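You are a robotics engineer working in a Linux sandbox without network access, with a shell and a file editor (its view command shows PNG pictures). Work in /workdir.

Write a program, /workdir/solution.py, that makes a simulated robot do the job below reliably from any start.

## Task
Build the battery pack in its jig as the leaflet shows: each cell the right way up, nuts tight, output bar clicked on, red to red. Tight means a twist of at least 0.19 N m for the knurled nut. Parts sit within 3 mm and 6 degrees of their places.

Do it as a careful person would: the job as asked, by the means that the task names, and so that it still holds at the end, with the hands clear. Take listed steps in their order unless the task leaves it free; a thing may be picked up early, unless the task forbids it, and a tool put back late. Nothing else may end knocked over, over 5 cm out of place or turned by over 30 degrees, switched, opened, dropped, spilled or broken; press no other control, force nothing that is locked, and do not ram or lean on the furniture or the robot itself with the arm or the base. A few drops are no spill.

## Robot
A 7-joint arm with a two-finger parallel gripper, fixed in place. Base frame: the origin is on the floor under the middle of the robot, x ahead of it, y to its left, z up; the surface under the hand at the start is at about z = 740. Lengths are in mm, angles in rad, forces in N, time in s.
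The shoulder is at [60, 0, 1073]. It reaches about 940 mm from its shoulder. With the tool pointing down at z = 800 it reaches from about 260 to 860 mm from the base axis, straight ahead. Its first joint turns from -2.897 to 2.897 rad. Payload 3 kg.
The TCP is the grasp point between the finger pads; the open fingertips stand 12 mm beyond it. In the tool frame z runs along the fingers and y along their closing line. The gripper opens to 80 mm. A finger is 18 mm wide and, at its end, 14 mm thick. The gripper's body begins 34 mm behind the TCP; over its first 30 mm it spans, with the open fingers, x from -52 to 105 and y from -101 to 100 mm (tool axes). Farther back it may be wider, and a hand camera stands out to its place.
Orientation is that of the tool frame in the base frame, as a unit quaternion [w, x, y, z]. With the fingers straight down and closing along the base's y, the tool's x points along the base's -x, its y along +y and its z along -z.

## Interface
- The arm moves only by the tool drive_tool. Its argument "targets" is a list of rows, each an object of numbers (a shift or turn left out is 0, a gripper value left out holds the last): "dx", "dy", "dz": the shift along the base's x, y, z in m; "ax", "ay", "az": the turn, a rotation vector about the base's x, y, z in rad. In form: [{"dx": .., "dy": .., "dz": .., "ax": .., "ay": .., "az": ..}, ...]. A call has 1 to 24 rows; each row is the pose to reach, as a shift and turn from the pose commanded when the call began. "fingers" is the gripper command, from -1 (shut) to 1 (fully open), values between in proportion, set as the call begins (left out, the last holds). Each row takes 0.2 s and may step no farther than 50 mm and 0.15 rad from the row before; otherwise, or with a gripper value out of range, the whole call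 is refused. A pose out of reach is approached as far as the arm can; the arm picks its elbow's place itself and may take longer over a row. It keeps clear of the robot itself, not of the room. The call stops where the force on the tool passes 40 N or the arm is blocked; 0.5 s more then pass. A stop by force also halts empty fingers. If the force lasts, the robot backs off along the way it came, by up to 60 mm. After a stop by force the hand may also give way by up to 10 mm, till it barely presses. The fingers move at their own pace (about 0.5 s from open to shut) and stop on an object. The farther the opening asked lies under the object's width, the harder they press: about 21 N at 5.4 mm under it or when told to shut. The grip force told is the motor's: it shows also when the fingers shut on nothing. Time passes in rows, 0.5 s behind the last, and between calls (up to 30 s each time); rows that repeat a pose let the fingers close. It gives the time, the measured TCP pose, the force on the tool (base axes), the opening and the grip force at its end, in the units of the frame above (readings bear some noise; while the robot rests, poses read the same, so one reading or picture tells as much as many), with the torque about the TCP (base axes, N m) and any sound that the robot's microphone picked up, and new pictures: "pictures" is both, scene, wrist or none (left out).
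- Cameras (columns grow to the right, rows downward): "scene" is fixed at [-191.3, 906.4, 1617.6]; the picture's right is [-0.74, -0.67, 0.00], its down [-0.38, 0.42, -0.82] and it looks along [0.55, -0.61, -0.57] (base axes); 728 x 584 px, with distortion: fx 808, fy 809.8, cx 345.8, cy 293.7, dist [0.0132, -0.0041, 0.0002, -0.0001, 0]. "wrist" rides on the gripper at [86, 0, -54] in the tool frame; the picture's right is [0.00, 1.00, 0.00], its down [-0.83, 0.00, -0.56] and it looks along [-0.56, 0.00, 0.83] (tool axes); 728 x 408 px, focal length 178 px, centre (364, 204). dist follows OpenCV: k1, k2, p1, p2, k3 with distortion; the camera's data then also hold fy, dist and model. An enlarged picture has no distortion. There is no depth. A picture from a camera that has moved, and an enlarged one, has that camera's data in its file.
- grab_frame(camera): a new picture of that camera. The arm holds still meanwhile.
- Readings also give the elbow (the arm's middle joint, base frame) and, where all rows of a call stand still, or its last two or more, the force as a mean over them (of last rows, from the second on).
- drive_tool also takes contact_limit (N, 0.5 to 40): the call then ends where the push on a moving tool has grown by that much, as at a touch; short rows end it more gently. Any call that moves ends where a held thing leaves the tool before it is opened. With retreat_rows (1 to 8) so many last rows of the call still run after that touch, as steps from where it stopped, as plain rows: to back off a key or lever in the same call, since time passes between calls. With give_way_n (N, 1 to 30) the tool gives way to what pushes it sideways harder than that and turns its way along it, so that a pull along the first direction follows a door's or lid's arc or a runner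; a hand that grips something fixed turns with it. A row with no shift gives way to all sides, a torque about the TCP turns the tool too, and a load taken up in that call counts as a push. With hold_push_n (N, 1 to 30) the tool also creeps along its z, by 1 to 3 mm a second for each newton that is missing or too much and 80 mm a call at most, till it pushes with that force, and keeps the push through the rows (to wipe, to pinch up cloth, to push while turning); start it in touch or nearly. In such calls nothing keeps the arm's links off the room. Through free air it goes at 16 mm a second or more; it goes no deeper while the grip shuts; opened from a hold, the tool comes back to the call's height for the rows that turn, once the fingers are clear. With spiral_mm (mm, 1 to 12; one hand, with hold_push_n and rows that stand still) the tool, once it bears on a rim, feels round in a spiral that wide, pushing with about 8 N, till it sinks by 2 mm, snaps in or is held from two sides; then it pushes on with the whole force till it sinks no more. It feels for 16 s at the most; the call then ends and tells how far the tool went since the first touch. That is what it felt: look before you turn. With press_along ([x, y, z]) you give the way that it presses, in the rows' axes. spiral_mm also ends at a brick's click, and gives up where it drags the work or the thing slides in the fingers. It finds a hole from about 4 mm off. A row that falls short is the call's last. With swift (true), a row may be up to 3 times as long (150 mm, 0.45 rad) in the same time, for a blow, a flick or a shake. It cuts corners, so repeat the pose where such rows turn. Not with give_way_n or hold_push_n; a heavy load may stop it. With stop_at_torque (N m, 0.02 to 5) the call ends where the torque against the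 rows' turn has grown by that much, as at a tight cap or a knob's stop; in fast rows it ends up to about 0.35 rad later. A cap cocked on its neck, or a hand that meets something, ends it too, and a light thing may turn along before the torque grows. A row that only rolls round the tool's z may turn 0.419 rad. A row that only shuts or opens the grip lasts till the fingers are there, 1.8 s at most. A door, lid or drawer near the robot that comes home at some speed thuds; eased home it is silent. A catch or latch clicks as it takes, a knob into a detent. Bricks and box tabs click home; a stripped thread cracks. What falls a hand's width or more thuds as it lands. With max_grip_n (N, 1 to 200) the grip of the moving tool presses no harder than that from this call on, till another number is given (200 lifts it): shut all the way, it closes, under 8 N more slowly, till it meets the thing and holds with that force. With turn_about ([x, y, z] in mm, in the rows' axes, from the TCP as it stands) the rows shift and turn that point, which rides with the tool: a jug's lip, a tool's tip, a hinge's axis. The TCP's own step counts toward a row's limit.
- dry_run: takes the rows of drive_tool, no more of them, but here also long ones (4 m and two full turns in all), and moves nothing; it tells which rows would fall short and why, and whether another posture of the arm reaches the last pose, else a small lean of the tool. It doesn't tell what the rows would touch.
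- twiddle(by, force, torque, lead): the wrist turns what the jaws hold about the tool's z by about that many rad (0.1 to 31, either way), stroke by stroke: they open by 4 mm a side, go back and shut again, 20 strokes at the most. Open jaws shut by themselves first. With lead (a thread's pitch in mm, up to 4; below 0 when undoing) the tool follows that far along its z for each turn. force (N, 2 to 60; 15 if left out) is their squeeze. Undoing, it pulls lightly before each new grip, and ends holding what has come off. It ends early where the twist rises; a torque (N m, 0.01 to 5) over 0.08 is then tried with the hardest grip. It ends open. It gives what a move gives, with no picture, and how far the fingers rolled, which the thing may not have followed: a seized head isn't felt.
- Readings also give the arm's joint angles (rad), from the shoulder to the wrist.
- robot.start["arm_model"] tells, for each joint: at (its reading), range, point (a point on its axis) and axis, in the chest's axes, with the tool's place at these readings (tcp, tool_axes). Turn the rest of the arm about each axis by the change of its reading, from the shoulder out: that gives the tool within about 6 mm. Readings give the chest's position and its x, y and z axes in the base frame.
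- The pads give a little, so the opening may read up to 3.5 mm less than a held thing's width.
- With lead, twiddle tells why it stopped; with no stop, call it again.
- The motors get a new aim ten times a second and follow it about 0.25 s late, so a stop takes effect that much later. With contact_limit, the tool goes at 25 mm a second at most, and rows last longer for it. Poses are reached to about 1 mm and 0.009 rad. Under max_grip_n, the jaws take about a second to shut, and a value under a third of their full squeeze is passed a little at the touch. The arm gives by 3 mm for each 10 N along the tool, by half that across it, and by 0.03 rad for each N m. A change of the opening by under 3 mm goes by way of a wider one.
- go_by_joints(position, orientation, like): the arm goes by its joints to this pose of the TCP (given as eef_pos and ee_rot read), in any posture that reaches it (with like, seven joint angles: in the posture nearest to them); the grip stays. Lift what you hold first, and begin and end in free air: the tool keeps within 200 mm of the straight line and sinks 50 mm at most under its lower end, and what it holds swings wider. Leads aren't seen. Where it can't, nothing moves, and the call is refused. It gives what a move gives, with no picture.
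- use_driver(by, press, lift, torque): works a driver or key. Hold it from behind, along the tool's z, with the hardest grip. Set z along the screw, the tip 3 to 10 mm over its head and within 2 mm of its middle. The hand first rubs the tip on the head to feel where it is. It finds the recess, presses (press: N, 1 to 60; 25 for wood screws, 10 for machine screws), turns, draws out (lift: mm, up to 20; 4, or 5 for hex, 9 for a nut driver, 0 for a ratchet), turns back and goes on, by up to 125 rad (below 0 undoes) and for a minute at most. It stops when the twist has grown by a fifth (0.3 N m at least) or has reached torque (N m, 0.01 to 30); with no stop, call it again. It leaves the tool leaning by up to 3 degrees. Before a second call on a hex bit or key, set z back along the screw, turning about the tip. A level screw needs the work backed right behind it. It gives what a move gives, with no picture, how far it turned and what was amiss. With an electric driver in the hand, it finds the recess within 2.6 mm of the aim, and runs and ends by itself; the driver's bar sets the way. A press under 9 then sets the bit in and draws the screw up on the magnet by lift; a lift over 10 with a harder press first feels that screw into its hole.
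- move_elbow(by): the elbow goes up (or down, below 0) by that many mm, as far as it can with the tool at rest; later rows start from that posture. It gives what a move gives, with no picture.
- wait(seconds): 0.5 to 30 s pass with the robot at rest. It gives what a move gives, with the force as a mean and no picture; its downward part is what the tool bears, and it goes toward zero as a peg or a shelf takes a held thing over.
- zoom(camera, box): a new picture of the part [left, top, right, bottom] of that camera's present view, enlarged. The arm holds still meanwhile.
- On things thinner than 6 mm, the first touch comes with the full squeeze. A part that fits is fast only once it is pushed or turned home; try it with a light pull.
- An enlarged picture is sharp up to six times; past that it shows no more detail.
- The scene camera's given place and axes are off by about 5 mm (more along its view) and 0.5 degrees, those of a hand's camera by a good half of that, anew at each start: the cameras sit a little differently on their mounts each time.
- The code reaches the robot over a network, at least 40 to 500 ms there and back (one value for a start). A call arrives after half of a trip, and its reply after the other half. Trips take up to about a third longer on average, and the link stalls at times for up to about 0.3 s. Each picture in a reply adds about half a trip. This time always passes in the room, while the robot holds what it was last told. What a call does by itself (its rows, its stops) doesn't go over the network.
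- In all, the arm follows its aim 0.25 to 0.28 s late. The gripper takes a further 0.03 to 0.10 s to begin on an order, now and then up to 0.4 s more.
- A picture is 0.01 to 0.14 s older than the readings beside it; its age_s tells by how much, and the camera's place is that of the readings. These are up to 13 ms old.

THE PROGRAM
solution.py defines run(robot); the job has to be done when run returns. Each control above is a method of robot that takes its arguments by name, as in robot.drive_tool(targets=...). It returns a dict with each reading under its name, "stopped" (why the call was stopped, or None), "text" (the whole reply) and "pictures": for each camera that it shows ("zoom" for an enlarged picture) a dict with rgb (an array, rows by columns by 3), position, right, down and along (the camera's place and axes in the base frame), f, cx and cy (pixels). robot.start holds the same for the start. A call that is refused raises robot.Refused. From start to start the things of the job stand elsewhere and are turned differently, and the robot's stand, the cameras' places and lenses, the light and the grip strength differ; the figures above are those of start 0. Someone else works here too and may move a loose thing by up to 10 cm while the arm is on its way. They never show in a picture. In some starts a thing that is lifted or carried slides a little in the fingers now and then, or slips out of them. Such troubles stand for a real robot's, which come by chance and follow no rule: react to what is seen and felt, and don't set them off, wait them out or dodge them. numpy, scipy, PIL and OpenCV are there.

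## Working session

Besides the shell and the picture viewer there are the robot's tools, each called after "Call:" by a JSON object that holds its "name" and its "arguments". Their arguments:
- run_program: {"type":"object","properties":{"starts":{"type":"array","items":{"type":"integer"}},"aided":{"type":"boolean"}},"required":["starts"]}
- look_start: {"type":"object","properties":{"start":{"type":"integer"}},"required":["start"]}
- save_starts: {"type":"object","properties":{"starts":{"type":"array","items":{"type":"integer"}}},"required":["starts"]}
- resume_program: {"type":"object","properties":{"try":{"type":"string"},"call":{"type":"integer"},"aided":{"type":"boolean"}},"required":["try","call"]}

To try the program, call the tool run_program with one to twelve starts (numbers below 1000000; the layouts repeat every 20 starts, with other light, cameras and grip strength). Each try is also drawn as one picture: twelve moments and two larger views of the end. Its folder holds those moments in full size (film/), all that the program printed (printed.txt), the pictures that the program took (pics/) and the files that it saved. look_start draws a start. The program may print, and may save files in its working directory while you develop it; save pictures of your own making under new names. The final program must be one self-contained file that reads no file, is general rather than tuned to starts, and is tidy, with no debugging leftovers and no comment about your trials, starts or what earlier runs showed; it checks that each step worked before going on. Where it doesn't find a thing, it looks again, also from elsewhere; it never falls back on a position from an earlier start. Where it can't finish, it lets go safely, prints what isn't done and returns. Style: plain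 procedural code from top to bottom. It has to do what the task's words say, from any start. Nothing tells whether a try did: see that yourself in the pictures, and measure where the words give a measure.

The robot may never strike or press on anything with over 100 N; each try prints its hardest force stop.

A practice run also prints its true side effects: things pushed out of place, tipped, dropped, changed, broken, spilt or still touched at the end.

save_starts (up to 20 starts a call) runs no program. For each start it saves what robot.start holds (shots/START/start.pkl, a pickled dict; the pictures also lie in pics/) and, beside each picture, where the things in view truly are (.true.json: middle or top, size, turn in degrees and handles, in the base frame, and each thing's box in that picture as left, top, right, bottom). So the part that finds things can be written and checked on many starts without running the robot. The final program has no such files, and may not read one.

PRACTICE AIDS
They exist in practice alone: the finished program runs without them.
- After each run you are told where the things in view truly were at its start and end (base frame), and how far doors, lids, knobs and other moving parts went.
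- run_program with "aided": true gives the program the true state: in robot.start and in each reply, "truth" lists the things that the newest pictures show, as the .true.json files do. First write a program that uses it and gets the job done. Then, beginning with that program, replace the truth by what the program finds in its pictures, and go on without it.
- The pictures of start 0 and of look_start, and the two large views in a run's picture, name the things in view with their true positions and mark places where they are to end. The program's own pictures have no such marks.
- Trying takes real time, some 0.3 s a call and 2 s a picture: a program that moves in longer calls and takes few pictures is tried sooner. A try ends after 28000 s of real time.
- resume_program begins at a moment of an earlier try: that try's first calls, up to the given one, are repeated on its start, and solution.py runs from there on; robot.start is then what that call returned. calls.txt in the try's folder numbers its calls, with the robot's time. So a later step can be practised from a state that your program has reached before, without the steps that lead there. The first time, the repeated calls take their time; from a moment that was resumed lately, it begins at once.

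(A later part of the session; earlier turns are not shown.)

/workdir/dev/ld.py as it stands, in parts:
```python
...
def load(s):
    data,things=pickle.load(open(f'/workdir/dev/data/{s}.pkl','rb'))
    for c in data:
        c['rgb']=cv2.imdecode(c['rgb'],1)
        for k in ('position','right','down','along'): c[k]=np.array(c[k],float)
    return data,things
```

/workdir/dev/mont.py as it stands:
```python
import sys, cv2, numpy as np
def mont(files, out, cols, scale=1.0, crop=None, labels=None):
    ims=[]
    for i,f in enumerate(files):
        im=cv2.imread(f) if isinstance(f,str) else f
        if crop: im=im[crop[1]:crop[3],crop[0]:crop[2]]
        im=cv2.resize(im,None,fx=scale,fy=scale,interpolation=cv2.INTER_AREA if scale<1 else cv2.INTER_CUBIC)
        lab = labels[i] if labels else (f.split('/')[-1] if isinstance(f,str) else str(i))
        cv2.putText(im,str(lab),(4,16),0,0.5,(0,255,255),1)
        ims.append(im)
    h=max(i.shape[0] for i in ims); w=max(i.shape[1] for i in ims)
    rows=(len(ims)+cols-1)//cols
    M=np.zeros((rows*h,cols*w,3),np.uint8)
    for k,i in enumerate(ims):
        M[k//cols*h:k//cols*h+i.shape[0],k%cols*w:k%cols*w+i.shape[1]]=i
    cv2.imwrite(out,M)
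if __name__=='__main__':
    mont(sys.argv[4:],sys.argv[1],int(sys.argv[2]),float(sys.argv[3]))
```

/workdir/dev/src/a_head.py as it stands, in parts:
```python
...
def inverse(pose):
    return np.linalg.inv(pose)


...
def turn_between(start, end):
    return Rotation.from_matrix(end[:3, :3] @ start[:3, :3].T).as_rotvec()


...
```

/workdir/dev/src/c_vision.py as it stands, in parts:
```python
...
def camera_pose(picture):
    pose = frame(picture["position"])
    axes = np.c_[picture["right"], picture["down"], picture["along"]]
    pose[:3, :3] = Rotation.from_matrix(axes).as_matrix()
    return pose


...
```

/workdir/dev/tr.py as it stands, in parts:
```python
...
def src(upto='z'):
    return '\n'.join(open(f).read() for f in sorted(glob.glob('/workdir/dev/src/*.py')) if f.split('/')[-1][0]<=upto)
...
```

```bash
cd /workdir; cat dev/src/c_vision.py; cat dev/t_hunt.py dev/tr.py dev/ld.py
```

```text
# ---------------------------------------------------------------- finding things in pictures

# Colour once the picture is balanced on the table, tolerance in tint, tolerance in brightness.
PALETTE = {"table": ((110, 128, 118), 0.06, 0.7), "white": ((175, 175, 177), 0.08, 0.45),
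           "metal": ((150, 151, 155), 0.075, 0.6), "beige": ((128, 125, 115), 0.055, 0.45),
           "wood": ((136, 115, 89), 0.12, 0.5), "slate": ((72, 74, 82), 0.13, 0.45),
           "black": ((32, 32, 33), 0.2, 0.6), "red": ((146, 44, 42), 0.35, 0.7),
           "orange": ((163, 84, 32), 0.25, 0.7), "yellow": ((150, 122, 33), 0.28, 0.9),
           "brass": ((130, 100, 32), 0.35, 1.0), "blue": ((41, 68, 129), 0.3, 0.8),
           "teal": ((32, 90, 82), 0.4, 0.9)}


def tint(rgb):
    logs = np.log(np.asarray(rgb, np.float32) + 8)
    return np.stack([logs[..., 0] - logs[..., 1], logs[..., 2] - logs[..., 1], logs.max(-1)], -1)


def camera_pose(picture):
    pose = frame(picture["position"])
    axes = np.c_[picture["right"], picture["down"], picture["along"]]
    pose[:3, :3] = Rotation.from_matrix(axes).as_matrix()
    return pose


def make_view(picture, pose, gain):
    rgb = picture["rgb"].astype(np.float32)
    return {"pose": pose, "f": picture["f"], "centre": np.array([picture["cx"], picture["cy"]]) - 0.5,
            "size": np.array(rgb.shape[1::-1]), "maps": {}, "blockers": [],
            "tint": tint(cv2.GaussianBlur(rgb, (0, 0), 0.6) * gain),
            "smooth": cv2.GaussianBlur(np.sqrt(rgb * gain * 255), (0, 0), 0.9)}


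def pixels(view, points):
    local = mapped(inverse(view["pose"]), points)
    return local[..., :2] / np.maximum(local[..., 2:], 1) * view["f"] + view["centre"]


def framed(view, spots, border=0):
    return ((spots >= border) & (spots <= view["size"] - 1 - border)).all(-1)


def colour_at(view, colour, points):
    """How much each point looks like the colour (0 to 1), and whether it is in the picture."""
    name = colour.split()[-1]
    if name not in view["maps"]:
        rgb, tint_room, light_room = PALETTE[name]
        off = (((view["tint"] - tint(rgb)) / np.float32([tint_room, tint_room, light_room])) ** 2).sum(-1)
        view["maps"][name] = 1 / (1 + off ** 3)
    spots = pixels(view, points)
    inside = framed(view, spots)
    column, row = np.moveaxis((spots * inside[..., None] + 0.5).astype(int), -1, 0)
    value = view["maps"][name][row, column]
    return (value if colour == name else 1 - value) * inside, inside


def looks(kind, facing):
    """Sample points by colour for the thing seen from a direction, with a halo of other colour."""
    model, key = SHAPES[kind], tuple(np.round(facing * 5))
    if key not in model["looks"]:
        span, axes = model["span"], swing(UP, unit(facing + 1e-6))
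        pitch = min(span, 0.3 * np.sqrt(span) + 12 + span / 3) / 12
        grid = np.mgrid[-span - 9:span + 9:pitch, -span - 9:span + 9:pitch].reshape(2, -1).T
        origins = mapped(axes, np.c_[grid, np.full(len(grid), span)]) + model["middle"]
        spans = np.array([crossing(solid, origins, -axes[:3, 2]) for solid in model["solids"]])
        depths = np.where(spans[:, 0] < spans[:, 1], spans[:, 0], np.inf)
        depth, hit = depths.min(0), np.isfinite(depths.min(0))
        colours = np.array([solid["colour"] or "" for solid in model["solids"]], object)[depths.argmin(0)]
        gap, nearest = cKDTree(grid[hit]).query(grid)
        halo = (gap > 2.5) & (gap < 3.5 + 1.5 * pitch)
        rim = [name for name in colours[hit][nearest[halo]] if name]
        colours[halo] = "not " + max(set(rim), key=rim.count)
        depth[halo] = depth[hit][nearest[halo]] + 2
        groups = []
        for name in sorted(set(colours[hit | halo]) - {""}):
            chosen = np.flatnonzero((hit | halo) & (colours == name))
            weight = np.sqrt(len(chosen))
            chosen = np.random.default_rng(0).permutation(chosen)[:int(4 * weight)]
            groups.append((name, origins[chosen] - depth[chosen, None] * axes[:3, 2], weight))
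        model["looks"][key] = groups
    return model["looks"][key]


def likeness(views, kind, poses, facing=UP):
    """How well the colours agree with each pose (0 to 1): the mean of the two best views."""
    groups = looks(kind, facing)
    clouds = [points @ poses[:, :3, :3].transpose(0, 2, 1) + poses[:, None, :3, 3] for _, points, _ in groups]
    scores = []
    for view in views:
        total, seen, weights = 0, 0, sum(weight for _, _, weight in groups)
        for (colour, _, weight), cloud in zip(groups, clouds):
            value, inside = colour_at(view, colour, cloud)
            total = total + weight * np.log(0.03 + value.sum(1) / np.maximum(inside.sum(1), 1))
            seen = seen + weight * inside.mean(1)
        needed = 0.3 if kind == "leaflet" else 0.8
        scores.append(np.exp(total / weights) * np.minimum(1, seen / weights / needed) ** 2)
    return np.sort(scores, axis=0)[-2:].mean(0)


def nudged(pose, pivot, steps):
    """The pose after each row of steps: a shift and a turn about the pivot."""
    moves = np.tile(np.eye(4), (len(steps), 1, 1))
    moves[:, :3, :3] = Rotation.from_rotvec(steps[:, 3:]).as_matrix()
    moves[:, :3, 3] = pivot + steps[:, :3] - moves[:, :3, :3] @ pivot
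    return moves @ pose


def climb(views, kind, pose, spread, facing=UP, axes=np.eye(3), rounds=5):
    """Improves a pose by colour; spread tells how far to search along and about the axes."""
    pivot = mapped(pose, np.vstack([points for _, points, _ in looks(kind, facing)]).mean(0))
    random, mean, spread = np.random.default_rng(0), np.zeros(6), np.array(spread, float)
    both = np.kron(np.eye(2), axes.T)
    for _ in range(rounds):
        steps = mean + random.normal(size=(120, 6)) * spread
        scores = likeness(views, kind, nudged(pose, pivot, steps @ both), facing)
        best = steps[np.argsort(scores)[-10:]]
        mean, spread = best.mean(0), 0.65 * best.std(0) + 0.3 * spread
    pose = nudged(pose, pivot, mean[None] @ both)
    return likeness(views, kind, pose, facing)[0], pose[0]


def hunt(views, kind, rest, centre, extent, most):
    """Searches a square for the thing resting as `rest` at any heading; gives (score, pose) pairs."""
    model, facing = SHAPES[kind], rest[2, :3]
    groups = looks(kind, facing)
    colour, points, _ = max((group for group in groups if not group[0].startswith("not")), key=lambda g: g[2])
    points = mapped(rest, points)
    size = np.linalg.norm(points[:, :2] - points[:, :2].mean(0), axis=1).max()
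    pitch = np.clip(size / 9, 3.5, 22)
    rest = frame((*-points[:, :2].mean(0), 0)) @ rest
    grid = np.mgrid[-extent:extent:pitch, -extent:extent:pitch].reshape(2, -1).T + centre[:2]
    core = ring(min(size / 2, 11) if size < 100 else 40, points[:, 2].mean(), count=8)[:, :3]
    probes = np.c_[grid, np.zeros(len(grid))][:, None] + core
    hints = np.sort([colour_at(view, colour, probes)[0].mean(1) for view in views], axis=0)[-2:].mean(0)
    order = np.argsort(-hints)[:1200]
    grid = grid[order[hints[order] > 0.2]]
    if not len(grid):
        return []
    repeat = model["repeat"] if facing[2] > 0.99 else 360
    headings = np.arange(0, repeat or 1, 15)
    if kind == "leaflet":
        headings = np.arange(-50, 51, 10)
    poses = np.repeat([[spin(heading) @ rest for heading in headings]], len(grid), axis=0)
    poses[..., :2, 3] += grid[:, None]
    poses = poses.reshape(-1, 4, 4)
    scores = np.concatenate([likeness(views, kind, part, facing)
                             for part in np.array_split(poses, len(poses) // 2000 + 1)])
    spots, found = np.repeat(grid, len(headings), axis=0), []
    while len(found) < most and scores.max() > 0.3:
        best = scores.argmax()
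        spread = [pitch / 2, pitch / 2, 0 if kind in ("jig", "rack", "board", "leaflet") else 4, 0, 0, 0.1]
        found.append(climb(views, kind, poses[best], spread, facing))
        scores[np.linalg.norm(spots - spots[best], axis=1) < max(15, 0.6 * size)] = 0
    return found


def edge_equations(view, kind, pose, reach, pivot):
    """For each visible edge sample: how it moves with the pose, and how far off the picture's edge is."""
    model, eye = SHAPES[kind], view["pose"][:3, 3]
    own_eye, samples = mapped(inverse(pose), eye), [model["edges"]]
    for x, y, r, bottom, top in model["rods"]:
        toward = own_eye[:2] - (x, y)
        half = np.arccos(min(1, r / np.linalg.norm(toward)))
        for side in np.arctan2(toward[1], toward[0]) + np.array([half, -half]):
            spot = x + r * np.cos(side), y + r * np.sin(side)
            samples.append(line((*spot, bottom), (*spot, top), 8))
    samples = np.vstack(samples)
    points = mapped(pose, samples[:, :3])
    spots = pixels(view, points)
    visible = framed(view, spots, 4) & ~hidden(samples[:, :3], own_eye, model["solids"])
    for place, solids in view["blockers"]:
        back = inverse(place)
        visible &= ~hidden(mapped(back, points), mapped(back, eye), solids, -0.7)
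    if visible.sum() < 6:
        return np.zeros((0, 6)), np.zeros(0), np.zeros(0, bool), 1.0
    points, spots = points[visible], spots[visible]
    along = unit(pixels(view, points + 0.1 * samples[visible, 3:] @ pose[:3, :3].T) - spots)
    across = along[:, ::-1] * (-1, 1)
    scale = view["f"] / ((points - eye) @ view["pose"][:3, 2])
    room = max(2.0, reach * np.median(scale))
    steps = np.arange(-room - 1.5, room + 1.6, 0.5)
    lanes = spots[:, None] + across[:, None] * steps[:, None]
    profile = sum(cv2.remap(view["smooth"], (lanes + along[:, None] * shift).astype(np.float32), None,
                            cv2.INTER_LINEAR, borderMode=cv2.BORDER_REPLICATE) for shift in (-1.5, 0, 1.5))
    slope = np.linalg.norm(profile[:, 2:] - profile[:, :-2], axis=2) / 3
    before, here, after, steps = slope[:, :-2], slope[:, 1:-1], slope[:, 2:], steps[2:-2]
    merit = np.minimum(here, 14) * ((here >= after) & (here > before)) * np.exp(-1.4 * (steps / room) ** 2)
    pick = np.arange(len(spots)), merit.argmax(1)
    bend = np.minimum(before[pick] - 2 * here[pick] + after[pick], -1e-6)
    offsets = steps[pick[1]] + np.clip(0.25 * (before[pick] - after[pick]) / bend, -0.5, 0.5)
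    depthward = ((spots - view["centre"]) * across).sum(1) / view["f"]
    pull = np.c_[across, -depthward] @ view["pose"][:3, :3].T * scale[:, None]
    found = (merit[pick] > 0) & (here[pick] > 2.5)
    return np.c_[pull, np.cross(points - pivot, pull)], offsets, found, np.median(scale)


def robust_step(rows, offsets, tolerance, stiffness, drift):
    """Least squares that discounts outliers, with a spring holding the answer near a prior."""
    step = np.zeros(len(drift))
    for loosen in (3, 2, 1.3, 1, 1):
        weights = 1 / (1 + ((rows @ step - offsets) / (tolerance * loosen)) ** 2) / tolerance ** 2
        weighted = rows.T * weights / 8
        step = np.linalg.solve(weighted @ rows + stiffness, weighted @ offsets - stiffness @ drift)
    return step


def fit(views, kind, pose, leeway, axes=np.eye(3), reaches=(4, 3, 2, 1.4, 1, 0.7, 0.5)):
    """Fits the thing's edges to the pictures; gives the share of edges that agree, and the pose.

    leeway tells how far the answer is expected to lie from the given pose, along and about the axes.
    """
    both = np.kron(np.eye(2), axes)
    stiffness, drift = both @ np.diag(np.array(leeway, float) ** -2) @ both.T, np.zeros(6)
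    anchor = SHAPES[kind]["edges"][:, :3].mean(0)
    for reach in reaches:
        pivot = mapped(pose, anchor)
        parts = [edge_equations(view, kind, pose, reach, pivot) for view in views]
        rows, offsets, found = (np.concatenate([part[k] for part in parts]) for k in range(3))
        tolerance = np.concatenate([np.full(len(part[1]), max(0.5, reach * part[3] / 6)) for part in parts])
        step = robust_step(rows[found], offsets[found], tolerance[found], stiffness, drift)
        pose, drift = nudged(pose, pivot, step[None])[0], drift + step
    agree = found & (abs(rows @ step - offsets) < 2.2 * tolerance)
    return agree.sum() / max(len(agree), 30), pose

import sys,time; sys.path.insert(0,'dev')
from tr import *
exec(src('c'))
COUNT={'plus cell':4,'minus cell':4,'nut':2}
REST={'lid':14,'plus cell':3,'minus cell':5,'rack':0,'jig':0,'board':0,'leaflet':0}
out={}
for s in map(int,sys.argv[1:]):
    data,things=load(s)
    g=np.array(PALETTE['table'][0],np.float32)/np.median(np.vstack([c['rgb'].reshape(-1,3) for c in data[:3]]),0).astype(np.float32)
    V=[make_view(c,camera_pose(c),g) for c in data[:3]]
    line_='';t0=time.time();out[s]={}
    for k in SHAPES:
        F=sorted(hunt(V,k,frame((0,0,740+REST.get(k,3))),np.array([620,100]),620 if k!='leaflet' else 520,COUNT.get(k,1)+2),key=lambda f:-f[0])
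        out[s][k]=F
        T=[t for t in things if kind_of(t)==k]
        o=[]
        for sc,p in F[:COUNT.get(k,1)+1]:
            d=min([np.linalg.norm(mapped(p,SHAPES[k]['middle'])[:2]-t['centre'][:2]) for t in T]+[99]) if T else -1
            o.append(f'{sc*100:.0f}'+('' if d<0 else '*' if d>8 else '' if d<4 else '~'))
        line_+=f' {k[:5]}:'+','.join(o)
    print(s,f'{time.time()-t0:.0f}s',line_)
import pickle; pickle.dump(out,open(f'dev/data/hunt{sys.argv[1]}.p','wb'))
import sys; sys.path.insert(0,'/workdir/dev')
import glob,numpy as np,cv2
from ld import load
from mont import mont
np.set_printoptions(precision=2,suppress=True,linewidth=200)
def src(upto='z'):
    return '\n'.join(open(f).read() for f in sorted(glob.glob('/workdir/dev/src/*.py')) if f.split('/')[-1][0]<=upto)
NAME={'upper holder':'upper holder','pack lid':'lid','knurled nut':'nut','cell stand':'rack','pack board':'board','cell holder':'jig'}
def kind_of(t):
    if t['name']=='lithium cell': return 'plus cell' if t['tilt']<90 else 'minus cell'
    return NAME.get(t['name'],t['name'])
import pickle,cv2,numpy as np
def load(s):
    data,things=pickle.load(open(f'/workdir/dev/data/{s}.pkl','rb'))
    for c in data:
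        c['rgb']=cv2.imdecode(c['rgb'],1)
        for k in ('position','right','down','along'): c[k]=np.array(c[k],float)
    return data,things
```

```bash
cd /workdir; cat dev/collect_motion.py; cat dev/mont.py; ls runs | tail -50
```

```text
S={}
def note(reply):
    w,x,y,z=reply['ee_rot']
    S['tool']=frame(reply['eef_pos'],Rotation.from_quat([x,y,z,w]).as_rotvec()); S['reply']=reply
    return reply
def attitude(pose):
    lean=swing(-UP,pose[:3,2]); x=lean[:3,:3].T@pose[:3,0]
    b=bearing(pose[:3,3]); yaw=np.degrees(np.arctan2(-x[1],-x[0]))
    return np.r_[pose[:3,3],turn_between(np.eye(4),lean),(yaw-b+135)%360-135+b]
def from_attitude(a):
    return frame(a[:3],a[3:6])@hand_pose((0,0,0),a[6])
def route(start,end,step=40):
    a,b=attitude(start),attitude(end)
    n=int(np.ceil(1.5*max(np.linalg.norm((b-a)[:3])/step,(np.linalg.norm((b-a)[3:6])+np.radians(abs(b-a)[6]))/0.14,0.1)))
    s=np.arange(1,n+1)/n
    return [from_attitude(a+(b-a)*t) for t in s*s*(3-2*s)]
def drive(robot,poses,**options):
    base=S['tool']
    for k in range(0,len(poses),20):
        rows=[dict(zip(('dx','dy','dz','ax','ay','az'),map(float,np.r_[(p[:3,3]-base[:3,3])/1000,turn_between(base,p)]))) for p in poses[k:k+20]]
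        reply=note(robot.drive_tool(targets=rows,**options)); base=poses[k:k+20][-1]
        if reply['stopped'] or 'out of reach' in reply['text']:
            print('SHORT',reply['text'].split('\n')[-1][:200]); return False
    return True
def move(robot,pose,**o):
    r=route(S['tool'],pose); return drive(robot,r+r[-1:],**o)
import pickle
def run(robot):
    note(robot.start); data=[]; things={}
    def snap(box,tag):
        r=robot.zoom(camera='wrist',box=[int(b) for b in box]); c=dict(r['pictures']['zoom']); c['tag']=tag; c['tool']=S['tool']; c['q']=S['reply']['joint angles']
        data.append(c)
        for t in r.get('truth',[]): things[(t['name'],*[round(v/8) for v in t['centre']])]=t
        return c
    def close(P,rad,tag):
        c=data[-1]; d=np.array(P)-c['position']; z=d@c['along']
        u,v=364+177.8*d@c['right']/z,204+177.8*d@c['down']/z
        hh=min(204,max(34,rad*177.8/z)); hw=hh*728/408
        u=np.clip(u,hw,728-hw); v=np.clip(v,hh,408-hh)
        return snap([u-hw,v-hh,u+hw,v+hh],tag)
    print('q0',robot.start['joint angles'])
    for k,az in enumerate((-25,8,40)):
        P=hand_pose(polar(640,az,1080),az,-12)
        if k==0:
            q=[np.radians(az),0.3,0,1.55,0,0.9,0]
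            w=Rotation.from_matrix(P[:3,:3]).as_quat()
            try: r=note(robot.go_by_joints(position=P[:3,3].tolist(),orientation=[w[3],*w[:3]],like=q)); print('gbj',r['clock'],r['joint angles'],r['stopped'])
            except robot.Refused as e: print('refused',e)
        move(robot,P); print(S['reply']['joint angles'])
        snap((121,0,607,272),'survey')
    for t in robot.grab_frame(camera='scene')['truth']: things[(t['name'],*[round(v/8) for v in t['centre']])]=t
    ts=sorted(things.values(),key=lambda t:-bearing(t['centre'])); cells=0
    for t in ts:
        c=np.array(t['centre'],float)
        if 'cell' in t['name'] and 'lithium' in t['name']:
            cells+=1
            if cells%3!=1: continue
        elif t['name'] in ('leaflet','pack board','cell stand'): continue
        az=bearing(c)
        move(robot,hand_pose(polar(min(radius(c),730),az,985),az))
        snap((142,0,586,249),'over '+t['name']); close(c,max(t['size'])*0.55+10,'close '+t['name'])
    print('qend',S['reply']['joint angles'],S['reply']['clock'])
    for c in data: c['rgb']=cv2.imencode('.png',c['rgb'])[1]
    pickle.dump((data,list(things.values())),open('data.pkl','wb'))
import sys, cv2, numpy as np
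def mont(files, out, cols, scale=1.0, crop=None, labels=None):
    ims=[]
    for i,f in enumerate(files):
        im=cv2.imread(f) if isinstance(f,str) else f
        if crop: im=im[crop[1]:crop[3],crop[0]:crop[2]]
        im=cv2.resize(im,None,fx=scale,fy=scale,interpolation=cv2.INTER_AREA if scale<1 else cv2.INTER_CUBIC)
        lab = labels[i] if labels else (f.split('/')[-1] if isinstance(f,str) else str(i))
        cv2.putText(im,str(lab),(4,16),0,0.5,(0,255,255),1)
        ims.append(im)
    h=max(i.shape[0] for i in ims); w=max(i.shape[1] for i in ims)
    rows=(len(ims)+cols-1)//cols
    M=np.zeros((rows*h,cols*w,3),np.uint8)
    for k,i in enumerate(ims):
        M[k//cols*h:k//cols*h+i.shape[0],k%cols*w:k%cols*w+i.shape[1]]=i
    cv2.imwrite(out,M)
if __name__=='__main__':
    mont(sys.argv[4:],sys.argv[1],int(sys.argv[2]),float(sys.argv[3]))
002_start0
003_start0
004_start0
005_start0
006_start0
007_start0
007_start1
007_start2
007_start3
007_start4
007_start5
007_start6
007_start7
007_start8
007_start9
008_start0
009_start0
010_start0
011_start0
012_start0
013_start0
014_start1
014_start2
015_start0
015_start10
015_start3
015_start4
015_start5
015_start6
015_start7
015_start8
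015_start9
016_start11
016_start12
016_start13
016_start14
016_start15
016_start16
016_start17
016_start18
016_start19
```

View /workdir/start0/pics/000_scene.png

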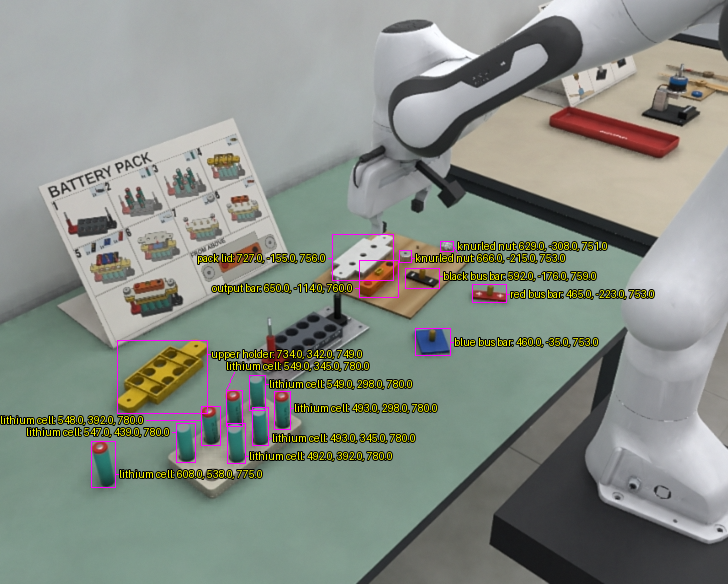

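```bash
cd /workdir; cat > /tmp/v.py <<'E'
import sys; sys.path.insert(0,'dev')
from tr import *
ims=[];lab=[]
for s in (4,13):
    data,things=load(s)
    for c in data[:3]: ims.append(c['rgb'][...,::-1].copy()); lab.append(f'{s}')
print(ims[0].shape, data[0].keys(), data[0]['f'])
mont(ims,'dev/m1.png',3,0.9,labels=lab)
for t in things: print(t)
E
python3 /tmp/v.py | cut -c1-260
```

```text
(408, 728, 3) dict_keys(['position', 'right', 'down', 'along', 'f', 'cx', 'cy', 'age_s', 'rgb', 'tag', 'tool', 'q']) 266.3
{'name': 'lithium cell', 'centre': [577.0, 402.0, 775.0], 'size': [21.0, 21.0, 70.0], 'yaw': 139.0, 'tilt': 0, 'foot_top_z': [740.0, 810.0]}
{'name': 'lithium cell', 'centre': [755.0, 233.0, 775.0], 'size': [21.0, 21.0, 70.0], 'yaw': -117.0, 'tilt': 0, 'foot_top_z': [740.0, 810.0]}
{'name': 'lithium cell', 'centre': [642.0, 399.0, 780.0], 'size': [21.0, 21.0, 70.0], 'yaw': -90.0, 'tilt': 180, 'foot_top_z': [745.0, 815.0]}
{'name': 'lithium cell', 'centre': [698.0, 446.0, 780.0], 'size': [21.0, 21.0, 70.0], 'yaw': -90.0, 'tilt': 180, 'foot_top_z': [745.0, 815.0]}
{'name': 'lithium cell', 'centre': [566.0, 251.0, 775.0], 'size': [21.0, 21.0, 70.0], 'yaw': 156.0, 'tilt': 0, 'foot_top_z': [740.0, 810.0]}
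{'name': 'lithium cell', 'centre': [698.0, 399.0, 780.0], 'size': [21.0, 21.0, 70.0], 'yaw': -90.0, 'tilt': 0, 'foot_top_z': [745.0, 815.0]}
{'name': 'lithium cell', 'centre': [642.0, 352.0, 780.0], 'size': [21.0, 21.0, 70.0], 'yaw': -90.0, 'tilt': 180, 'foot_top_z': [745.0, 815.0]}
{'name': 'lithium cell', 'centre': [698.0, 305.0, 780.0], 'size': [21.0, 21.0, 70.0], 'yaw': -90.0, 'tilt': 180, 'foot_top_z': [745.0, 815.0]}
{'name': 'upper holder', 'centre': [675.0, 562.0, 749.0], 'size': [192.0, 72.0, 18.0], 'yaw': -172.0, 'tilt': 0, 'foot_top_z': [740.0, 758.0]}
{'name': 'red bus bar', 'centre': [465.0, -267.0, 753.0], 'size': [24.0, 64.0, 27.0], 'yaw': 37.0, 'tilt': 0, 'foot_top_z': [740.0, 767.0]}
{'name': 'blue bus bar', 'centre': [461.0, 9.0, 753.0], 'size': [50.0, 64.0, 27.0], 'yaw': -147.0, 'tilt': 0, 'foot_top_z': [740.0, 767.0]}
{'name': 'black bus bar', 'centre': [678.0, -140.0, 759.0], 'size': [24.0, 64.0, 27.0], 'yaw': -17.0, 'tilt': 0, 'foot_top_z': [746.0, 773.0]}
{'name': 'pack lid', 'centre': [817.0, -165.0, 756.0], 'size': [192.0, 72.0, 5.0], 'yaw': -93.0, 'tilt': 0, 'foot_top_z': [754.0, 759.0]}
{'name': 'knurled nut', 'centre': [745.0, -212.0, 753.0], 'size': [25.0, 25.0, 15.0], 'yaw': -93.0, 'tilt': 0, 'foot_top_z': [746.0, 761.0]}
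{'name': 'knurled nut', 'centre': [700.0, -295.0, 751.0], 'size': [25.0, 25.0, 15.0], 'yaw': -145.0, 'tilt': 41, 'foot_top_z': [734.0, 769.0]}
{'name': 'output bar', 'centre': [750.0, -109.0, 760.0], 'size': [108.0, 26.0, 29.0], 'yaw': -93.0, 'tilt': 0, 'foot_top_z': [746.0, 775.0]}
```

View /workdir/dev/m1.png

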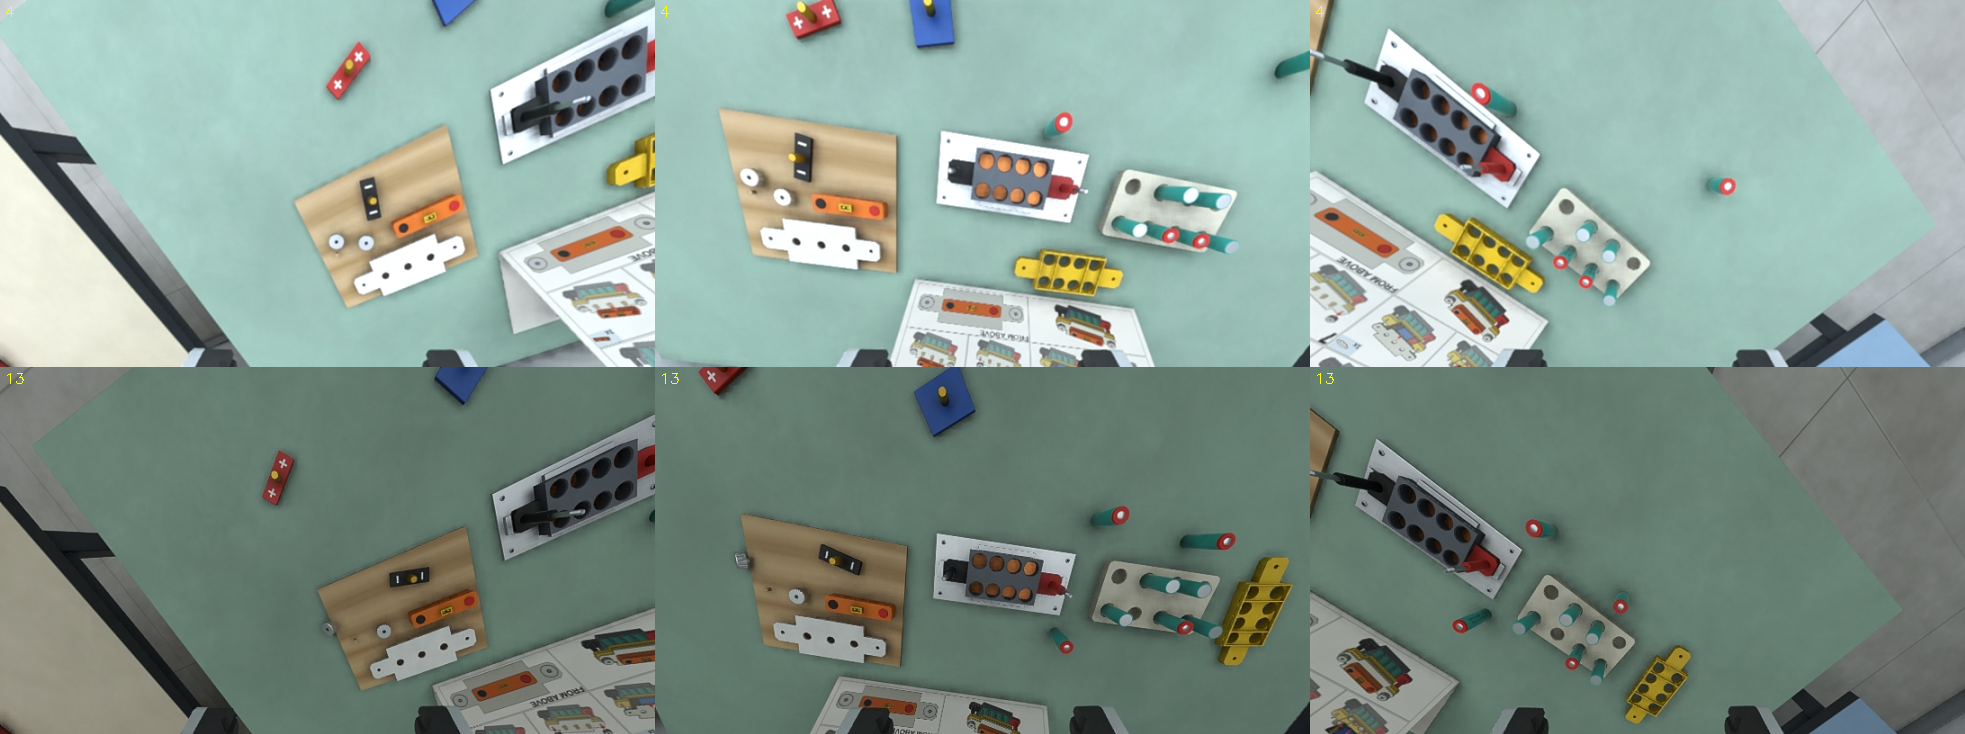

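```bash
cd /workdir; df -h . | tail -1; du -sh runs; ls runs/012_start0 runs/012_start0/pics | head -30; tail -12 runs/012_start0/calls.txt | cut -c1-220; tail -30 runs/012_start0/printed.txt | cut -c1-250
cat > /tmp/v.py <<'E'
import sys; sys.path.insert(0,'dev')
from tr import *
exec(src('c'))
for s in (4,13):
    data,things=load(s)
    M=np.array([inverse(c['tool'])@camera_pose(c) for c in data])
    print(M[:,:3,3].mean(0),M[:,:3,3].std(0),np.array([turn_between(M[0],m) for m in M]).std(0)*1000)
    print(data[3]['position'],data[3]['right'].tolist(),data[3]['tool'][:3,3],data[3]['f'],data[3]['cx'])
E
python3 /tmp/v.py; cat dev/base.py | head -70
```

```text
/dev/vda        252G  2.2G   79G   3% /
605M	runs
runs/012_start0:
calls.txt
film
film.png
pics
printed.txt
solution.py

runs/012_start0/pics:
324_scene.json
324_scene.png
331_zoom.json
331_zoom.png
334_zoom.json
334_zoom.png
335_zoom.json
335_zoom.png
340_wrist.json
340_wrist.png
341_zoom.json
341_zoom.png
342_zoom.json
342_zoom.png
350_wrist.json
350_wrist.png
351_zoom.json
351_zoom.png
352_zoom.json
352_zoom.png
355_wrist.json
356 856.3 s grab_frame
357 859.6 s drive_tool
358 859.7 s grab_frame
359 863.5 s drive_tool
360 863.7 s grab_frame
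361 863.9 s zoom
362 865.7 s drive_tool
363 865.8 s grab_frame
364 867.4 s drive_tool
365 868.5 s drive_tool
366 868.6 s zoom
367 868.9 s zoom
lift t 830.7 p [ 650.2 -114.2  898.3] err [ 0.2 -0.2 -1.7] [-3.  3. -4.] F [0.1, 0.7, -1.1] T [0.02, 0.03, -0.03] gap 25.8 21.4 
 t 832.6 p [619.7 122.3 896.7] err [-0.5  2.1 -3.3] [-1.  1.  0.] F [0.0, 0.0, 0.1] T [0.06, -0.03, -0.01] gap 25.8 21.3 
settle t 833.6 p [620.2 121.3 879.1] err [ 0.   1.1 -0.9] [0. 0. 1.] F [-0.1, -0.3, -0.2] T [-0.03, 0.0, 0.0] gap 25.8 21.3 
settle0 t 834.7 p [620.  119.8 879.7] err [-0.2  0.5 -1. ] [ 0.  3. -6.] F [0.3, -1.3, -1.0] T [0.0, 0.0, 0.01] gap 25.8 20.7 
settle1 t 835.8 p [620.1 119.8 879.5] err [-0.3  0.2 -1.5] [-0.  5. -3.] F [-0.1, -1.2, -0.6] T [-0.01, 0.0, -0.03] gap 25.8 21.1 
{'name': 'output bar', 'centre': [620.0, 122.0, 875.0], 'size': [108.0, 26.0, 29.0], 'yaw': -90.0, 'tilt': 0, 'foot_top_z': [861.0, 890.0]} [620.1 119.8 879.5]
settle t 837.6 p [620.4 117.3 870.7] err [ 0.1 -0.7 -1.3] [0. 3. 1.] F [-0.1, -0.3, -0.9] T [-0.01, 0.0, 0.0] gap 25.8 21.3 
settle0 t 838.7 p [620.6 119.  872.6] err [ 0.4  0.4 -0.4] [ 0.  2. -7.] F [-0.5, -1.0, 0.2] T [0.04, -0.01, -0.01] gap 25.8 20.8 
settle1 t 839.8 p [620.3 117.5 871.2] err [ 0.3 -0.3 -1.4] [-0.  5. -3.] F [0.0, -0.2, -1.0] T [0.01, 0.0, -0.01] gap 25.8 20.8 
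settle2 t 840.8 p [619.7 118.3 872.2] err [-0.3  0.1 -1. ] [-0.  5. -1.] F [-0.2, -0.3, -0.3] T [0.02, 0.01, 0.01] gap 25.8 21.3 
settle3 t 841.9 p [620.5 117.4 872.1] err [ 0.  -0.5 -0.9] [-0.  7.  2.] F [0.4, 0.3, -0.2] T [0.0, -0.05, 0.0] gap 25.8 20.8 
settle4 t 843.0 p [620.5 118.5 872.1] err [ 0.2  0.1 -0.9] [ 1.  3. -2.] F [0.1, 0.8, -1.6] T [0.02, 0.03, 0.0] gap 25.8 20.7 
insert t 846.1 p [620.1 117.5 851.4] err [-0.2 -0.9  8.4] [-1.  8. -2.] F [-2.4, -1.0, -0.5] T [-0.08, 0.09, -0.02] gap 25.8 21.0 heard: snap|stopped in row 12: the force on the tool changed by as much as was asked; the commanded pose now lies on the
{'name': 'output bar', 'centre': [620.0, 120.0, 847.0], 'size': [108.0, 26.0, 29.0], 'yaw': -90.0, 'tilt': 0, 'foot_top_z': [832.0, 862.0]} [620.1 117.5 851.4]
push8 t 848.5 p [620.2 117.6 851.4] err [ 0.1  0.1 15. ] [ 1. -1. -0.] F [-0.2, -0.7, -0.1] T [-0.06, 0.09, -0.01] gap 25.8 20.9 stopped in row 6: the force on the tool changed by as much as was asked; the commanded pose now lies on the row's line, a
{'name': 'output bar', 'centre': [620.0, 120.0, 847.0], 'size': [108.0, 26.0, 29.0], 'yaw': -90.0, 'tilt': 0, 'foot_top_z': [832.0, 862.0]} [620.2 117.6 851.4]
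push12 t 850.3 p [620.2 117.6 851.4] err [ 0.  0. 15.] [-0. -6. -3.] F [-3.1, -1.4, 1.4] T [0.01, 0.19, 0.01] gap 25.8 21.0 stopped in row 5: the force on the tool changed by as much as was asked; the commanded pose now lies on the row's line, as far
{'name': 'output bar', 'centre': [620.0, 120.0, 847.0], 'size': [108.0, 26.0, 29.0], 'yaw': -90.0, 'tilt': 0, 'foot_top_z': [832.0, 862.0]} [620.2 117.6 851.4]
push16 t 853.1 p [620.1 117.6 851.3] err [-0.1  0.  14.9] [-0. -6.  0.] F [-0.4, -0.3, 1.6] T [-0.02, 0.05, 0.0] gap 25.8 20.5 stopped in row 9: the force on the tool changed by as much as was asked; the commanded pose now lies on the row's line, as 
{'name': 'output bar', 'centre': [620.0, 120.0, 847.0], 'size': [108.0, 26.0, 29.0], 'yaw': -90.0, 'tilt': 0, 'foot_top_z': [832.0, 862.0]} [620.1 117.6 851.3]
push20 t 856.2 p [620.  117.7 851.3] err [-0.1  0.1 15. ] [0. 0. 0.] F [-0.5, -0.9, 1.0] T [0.0, 0.04, -0.01] gap 25.8 20.9 stopped in row 11: the force on the tool changed by as much as was asked; the commanded pose now lies on the row's line, as fa
{'name': 'output bar', 'centre': [620.0, 120.0, 847.0], 'size': [108.0, 26.0, 29.0], 'yaw': -90.0, 'tilt': 0, 'foot_top_z': [832.0, 861.0]} [620.  117.7 851.3]
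push25 t 859.6 p [619.9 117.7 851.2] err [-0.1  0.  14.9] [0. 0. 0.] F [0.8, -1.9, 0.8] T [0.0, -0.04, 0.01] gap 25.8 21.1 stopped in row 12: the force on the tool changed by as much as was asked; the commanded pose now lies on the row's line, as far
{'name': 'output bar', 'centre': [620.0, 120.0, 847.0], 'size': [108.0, 26.0, 29.0], 'yaw': -90.0, 'tilt': 0, 'foot_top_z': [832.0, 862.0]} [619.9 117.7 851.2]
push30 t 863.5 p [620.  118.5 847.9] err [ 0.1  0.8 11.7] [1. 1. 0.] F [-9.7, -4.8, 27.1] T [-0.02, 0.27, 0.03] gap 25.9 21.1 
{'name': 'output bar', 'centre': [620.0, 120.0, 847.0], 'size': [108.0, 26.0, 29.0], 'yaw': -90.0, 'tilt': 0, 'foot_top_z': [832.0, 861.0]} [620.  118.5 847.9]
pull t 865.7 p [620.2 118.5 847.9] err [0.3 0.8 8.7] [1. 1. 0.] F [-6.9, -3.8, 19.4] T [0.04, 0.15, -0.05] gap 25.9 21.1 mean force: [-6.1, -3.87, 19.7]
{'name': 'output bar', 'centre': [620.0, 120.0, 847.0], 'size': [108.0, 26.0, 29.0], 'yaw': -90.0, 'tilt': 0, 'foot_top_z': [832.0, 861.0]} [620.2 118.5 847.9]
 t 867.4 p [620.1 118.6 847.9] err [0.2 0.9 8.7] [1. 1. 0.] F [-0.4, -0.5, -0.1] T [0.0, 0.01, 0.0] gap 41.7 0.1 mean force: [-0.17, -0.14, 0.32]
 t 868.5 p [618.9 116.  906.1] err [-1.  -1.7 -3.1] [1. 1. 0.] F [-0.7, 0.1, -0.7] T [0.04, -0.01, -0.01] gap 41.7 0.1 
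[ 86.56   0.26 -54.26] [0.22 0.2  0.12] [0.85 1.17 0.83]
[ 375.5  395.8 1040.3] [-0.7838, 0.621, 0.0068] [429.1 463.1 985.7] 291.3 364.0
[ 86.59  -0.54 -54.13] [0.38 0.32 0.13] [0.94 1.05 0.87]
[ 535.7  432.8 1040.1] [-0.6782, 0.7349, 0.0022] [599.6 491.6 985.8] 291.3 364.0
import numpy as np, pickle, cv2
from scipy.spatial.transform import Rotation as Rot
DOWN = np.diag([-1.,1,-1])
def rz(a): return Rot.from_rotvec([0,0,a]).as_matrix()
def ry(a): return Rot.from_rotvec([0,a,0]).as_matrix()
def tool_R(yaw, tilt=0): return rz(yaw) @ ry(-tilt) @ DOWN
S={}
LOG=[]
def note(r):
    if 'eef_pos' in r:
        S['p']=np.array(r['eef_pos'],float); q=r['ee_rot']
        S['R']=Rot.from_quat([q[1],q[2],q[3],q[0]]).as_matrix(); S['r']=r
    return r
def short(r):
    return ' | '.join(l for l in r['text'].split('\n') if not l.startswith(('chest','elbow')))
def move(robot,p,R=None,step=40,via=None,verbose=True,**kw):
    R=S['R'] if R is None else R
    for k in range(6):
        d=np.array(p,float)-S['p']; w=Rot.from_matrix(R@S['R'].T).as_rotvec()
        n=int(max(1,np.ceil(np.linalg.norm(d)/step),np.ceil(np.linalg.norm(w)/0.14)))
        rows=[dict(zip(('dx','dy','dz','ax','ay','az'),map(float,np.r_[d/1000,w]*(i+1)/n))) for i in range(min(n,24))]
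        r=note(robot.drive_tool(targets=rows,**kw))
        if verbose: print('move',np.round(p,1),short(r))
        if n<=24 or r['stopped']: break
    return r
def proj(c,P):
    d=np.asarray(P,float)-c['position']
    z=d@c['along']
    return np.stack([c['cx']+c['f']*(d@c['right'])/z,c['cy']+c['f']*(d@c['down'])/z],-1)
def shot(robot,P,rad,cam='wrist'):
    c=robot.grab_frame(camera=cam)['pictures'][cam]
    u,v=proj(c,P); dist=(np.array(P)-c['position'])@c['along']
    H,W=c['rgb'].shape[:2]
    hh=max(H/12,rad*c['f']/dist); hw=hh*W/H
    u=np.clip(u,hw,W-hw); v=np.clip(v,hh,H-hh)
    r=robot.zoom(camera=cam,box=[int(u-hw),int(v-hh),int(u+hw),int(v+hh)])
    z=r['pictures']['zoom']
    print('zoom',[int(u-hw),int(v-hh),int(u+hw),int(v+hh)],r['text'],z['f'],z['cx'],z['cy'],z['rgb'].shape)
    return z
def sync(): S['c']=S['p'].copy(); S['cR']=S['R'].copy()
def rep(s,r):
    extra=[l for l in r['text'].split('\n') if not l.startswith(('chest','elbow','clock','eef_pos','ee_rot','wrist_force','ft_torque','finger_gap','grasp_force','joint'))]
    print(s,'t',r['clock'],'p',S['p'],'err',np.round(S['p']-S['c'],1),np.round(1000*Rot.from_matrix(S['R']@S['cR'].T).as_rotvec()),'F',r['wrist_force'],'T',r['ft_torque'],'gap',r['finger_gap'],r['grasp_force'],'|'.join(extra))
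def go(robot,p=None,R=None,d=None,step=40,hold=0,tag='',**kw):
    R=S['cR'] if R is None else R
    p=S['c']+(0 if d is None else np.array(d,float)) if p is None else np.array(p,float)
    d=p-S['c']; w=Rot.from_matrix(R@S['cR'].T).as_rotvec()
    n=int(max(1,np.ceil(np.linalg.norm(d)/step),np.ceil(np.linalg.norm(w)/0.14)))
    t=[dict(zip(('dx','dy','dz','ax','ay','az'),map(float,np.r_[d/1000,w]*min(1,(i+1)/n)))) for i in range(n+hold)]
    S['c']=p; S['cR']=R
    r=note(robot.drive_tool(targets=t,**kw)); rep(tag,r)
    if r['stopped'] or 'hold_push_n' in kw or 'give_way_n' in kw: sync()
    return r
def op(mm): return mm/40-1
def wz(robot,box=(243,170,485,306)): return robot.zoom(camera='wrist',box=list(box))
def sz(robot,P,rad=60):
    c=S['scene'];u,v=proj(c,P);hh=max(49,rad*c['f']/((np.array(P)-c['position'])@c['along']));hw=hh*728/584
    return robot.zoom(camera='scene',box=[int(u-hw),int(v-hh),int(u+hw),int(v+hh)])
def begin(robot):
    note(robot.start); sync(); S['scene']=robot.start.get('pictures',{}).get('scene') or robot.grab_frame(camera='scene')['pictures']['scene']
def truth(robot,name,near=None,cam='wrist'):
    r=robot.grab_frame(camera=cam); ts=[t for t in r['truth'] if name in t['name']]
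    if not ts and cam=='wrist': return truth(robot,name,near,'scene')
    near=S['p'] if near is None else near
    return min(ts,key=lambda t:np.linalg.norm(np.array(t['centre'])-near))
def settle(robot,p,R=None,tol=0.6,n=5,tag='settle'):
    R=S['cR'] if R is None else R; p=np.array(p,float)
    go(robot,p,R,hold=1,tag=tag)
    for k in range(n):
        e=p-S['p']; w=Rot.from_matrix(R@S['R'].T).as_rotvec()
```

```bash
cd /workdir; ls runs/011_start0 runs/013_start0; cat runs/013_start0/printed.txt | cut -c1-300 | tail -30; grep -n "twiddle" runs/011_start0/calls.txt | head; grep -n -i "twid\|rolled" runs/011_start0/printed.txt | cut -c1-400 | head -20
```

```text
runs/011_start0:
calls.txt
film
film.png
pics
printed.txt
solution.py

runs/013_start0:
calls.txt
film
film.png
pics
printed.txt
solution.py
settle4 t 573.4 p [620.1  82.9 867.1] err [  -0.6 -596.3   10.4] [   27.     9. -2265.] F [-0.4, 1.0, 0.0] T [0.0, 0.02, 0.03] gap 34.0 0.1 out of reach, approached as far as the arm can: row 1 (row 1: joint 7 at its end (1 is at the shoulder); short by 10.0 mm and 0.14 rad)
down t 575.3 p [620.1  83.1 849.2] err [  -0.6 -596.1   10.5] [   25.     8. -2265.] F [0.3, -0.1, -0.3] T [-0.03, -0.01, 0.03] gap 34.0 0.0 
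shut t 576.7 p [620.3  83.  849.4] err [-4.000e-01 -5.962e+02  1.070e+01] [   27.     9. -2265.] F [0.6, -0.1, -0.5] T [0.03, 0.02, -0.01] gap 10.6 20.8 mean force: [0.26, 0.13, 0.23]
-60.0 [621.0, 38.0, 839.0]
turn t 578.7 p [620.8  82.9 849.4] err [ 1.000e-01 -5.963e+02  1.070e+01] [   25.     5. -2259.] F [-1.3, 0.0, 0.8] T [-0.01, 0.0, 0.03] gap 10.6 21.1 mean force: [0.13, -0.52, -0.21]
-60.0 [621.0, 38.0, 839.0]
turn t 580.6 p [620.6  82.7 849.4] err [-1.000e-01 -5.965e+02  1.070e+01] [   23.     4. -2260.] F [0.8, 0.3, -0.1] T [-0.01, -0.02, 0.02] gap 11.0 20.8 mean force: [0.95, 0.38, 0.09]
-60.0 [620.0, 38.0, 839.0]
turn t 582.5 p [620.8  82.5 849.4] err [ 1.000e-01 -5.967e+02  1.070e+01] [   23.     3. -2263.] F [1.0, -0.5, -0.4] T [-0.02, 0.02, 0.08] gap 11.0 20.8 mean force: [0.73, -0.09, 0.06]
-60.0 [620.0, 38.0, 839.0]
turn t 584.4 p [620.6  82.2 849.7] err [-1.00e-01 -5.97e+02  1.10e+01] [ 2.300e+01  2.000e+00 -2.258e+03] F [1.0, 0.9, -0.1] T [-0.01, 0.01, 0.05] gap 11.0 21.1 mean force: [0.71, 1.16, -0.19]
-60.0 [620.0, 38.0, 839.0]
turn t 586.4 p [620.8  82.1 849.6] err [ 1.000e-01 -5.971e+02  1.090e+01] [ 2.300e+01 -1.000e+00 -2.254e+03] F [1.4, 0.3, -0.3] T [-0.01, 0.02, 0.09] gap 11.0 21.3 mean force: [0.77, 0.09, 0.05]
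-60.0 [620.0, 38.0, 839.0]
turn t 588.3 p [621.3  81.8 849.5] err [   0.6 -597.4   10.8] [ 2.300e+01  1.000e+00 -2.259e+03] F [-1.0, 2.9, -0.2] T [0.06, 0.05, 0.07] gap 11.0 21.0 mean force: [-0.94, 1.72, -0.21]
-60.0 [620.0, 37.0, 839.0]
turn t 590.2 p [621.3  81.6 849.5] err [   0.6 -597.6   10.8] [   20.    -5. -2260.] F [0.5, 0.1, -0.5] T [0.01, 0.02, 0.05] gap 11.1 21.1 mean force: [-0.14, 0.37, 0.17]
-60.0 [620.0, 38.0, 839.0]
turn t 592.1 p [621.4  81.8 849.4] err [   0.7 -597.4   10.7] [   25.    -3. -2260.] F [0.7, 0.4, -1.3] T [0.01, 0.0, 0.05] gap 11.1 21.0 mean force: [0.5, 0.01, 0.01]
-60.0 [620.0, 38.0, 839.0]
turn t 594.0 p [621.5  81.7 849.4] err [   0.8 -597.5   10.7] [   22.    -4. -2257.] F [0.4, 0.2, 0.5] T [-0.02, 0.05, 0.03] gap 11.1 20.8 mean force: [0.67, -0.1, 0.02]
-60.0 [620.0, 38.0, 839.0]
turn t 596.0 p [621.5  82.  849.4] err [   0.8 -597.2   10.7] [   22.    -4. -2257.] F [0.8, -1.1, -0.1] T [-0.01, 0.02, 0.02] gap 11.0 20.8 mean force: [1.69, -0.78, 0.47]
-60.0 [620.0, 38.0, 839.0]
turn t 597.9 p [621.6  81.9 849.4] err [   0.9 -597.3   10.7] [   22.   -10. -2258.] F [0.9, -0.3, -0.3] T [-0.02, 0.05, 0.02] gap 11.0 20.9 mean force: [1.0, 0.27, -0.06]
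-60.0 [620.0, 38.0, 839.0]
turn t 599.9 p [621.8  81.8 849.4] err [   1.1 -597.4   10.7] [   21.   -11. -2255.] F [1.1, 0.0, 0.2] T [-0.02, 0.05, -0.01] gap 11.1 21.2 mean force: [0.74, -0.69, 0.09]
-60.0 [620.0, 38.0, 839.0]
open t 601.3 p [621.7  81.8 849.4] err [   1.  -597.4   10.7] [   21.   -11. -2255.] F [-0.5, 0.3, -0.3] T [-0.01, 0.02, 0.0] gap 34.1 0.1 mean force: [0.04, -0.23, 0.16]
 t 602.2 p [621.8  82.2 889.5] err [0.1 0.4 0.1] [ 3. -1.  0.] F [0.0, -0.1, -0.5] T [0.01, 0.0, -0.03] gap 34.1 0.1 
273:273 385.3 s twiddle
276:276 445.3 s twiddle
279:279 515.0 s twiddle
282:282 571.9 s twiddle
21:twiddle t 385.3 p [619.3  37.8 850.8] err [-1.7  0.1 -3.1] [   13.    -5. -2283.] F [0.6, 0.1, -0.5] T [-0.02, 0.01, -0.02] gap 37.8 0.1 mean force: [0.0, 0.01, -0.08]|fingers rolled: 17.977|strokes: 7
22:dict_keys(['stopped', 'text', 'clock', 'eef_pos', 'ee_rot', 'wrist_force', 'mean force', 'ft_torque', 'finger_gap', 'grasp_force', 'joint angles', 'elbow', 'chest position', 'chest axes', 'fingers rolled', 'strokes', 'truth', 'pictures'])
24:twiddle t 445.3 p [619.8  37.4 848. ] err [ 0.5 -0.4 -2.8] [-5. -2. -1.] F [-0.1, 0.3, 0.9] T [-0.01, 0.02, -0.01] gap 37.8 0.1 mean force: [-0.26, 0.2, 0.04]|fingers rolled: 15.708|strokes: 6
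25:dict_keys(['stopped', 'text', 'clock', 'eef_pos', 'ee_rot', 'wrist_force', 'mean force', 'ft_torque', 'finger_gap', 'grasp_force', 'joint angles', 'elbow', 'chest position', 'chest axes', 'fingers rolled', 'strokes', 'truth', 'pictures'])
27:twiddle t 515.0 p [619.7  37.9 846.4] err [-0.1  0.5 -1.6] [  2.   5. -17.] F [-0.8, 0.6, -0.4] T [-0.02, -0.03, 0.04] gap 37.8 0.0 mean force: [0.13, 0.16, -0.46]|fingers rolled: 18.85|strokes: 7
28:dict_keys(['stopped', 'text', 'clock', 'eef_pos', 'ee_rot', 'wrist_force', 'mean force', 'ft_torque', 'finger_gap', 'grasp_force', 'joint angles', 'elbow', 'chest position', 'chest axes', 'fingers rolled', 'strokes', 'truth', 'pictures'])
30:twiddle t 571.9 p [619.4  37.3 845.4] err [-0.3 -0.6 -1. ] [  -8.   14. 1517.] F [-0.4, -0.3, 0.3] T [-0.01, 0.0, 0.02] gap 38.1 0.1 mean force: [-0.15, 0.02, 0.06]|fingers rolled: 11.048|strokes: 6|stopped: the twist at the wrist rose to the torque asked for
31:dict_keys(['stopped', 'text', 'clock', 'eef_pos', 'ee_rot', 'wrist_force', 'mean force', 'ft_torque', 'finger_gap', 'grasp_force', 'joint angles', 'elbow', 'chest position', 'chest axes', 'fingers rolled', 'strokes', 'truth', 'pictures'])
```

```bash
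cd /workdir; grep -l dry_run runs/*/solution.py; f=$(grep -l dry_run runs/*/solution.py | head -1); d=$(dirname $f); grep -n dry_run $f | head; grep -i "reach\|row" $d/printed.txt | cut -c1-420 | head -12; cat runs/012_start0/pics/331_zoom.json | head -c 600
```

```text
{"position": [628.0, -294.6, 873.2], "right": [0.9874, 0.1581, 0.0002], "down": [0.1577, -0.9851, -0.0681], "along": [-0.0106, 0.0673, -0.9977], "f": 533.4, "cx": 364.0, "cy": 102.0, "age_s": 0.023}dirname: missing operand
Try 'dirname --help' for more information.
grep: /printed.txt: No such file or directory
```

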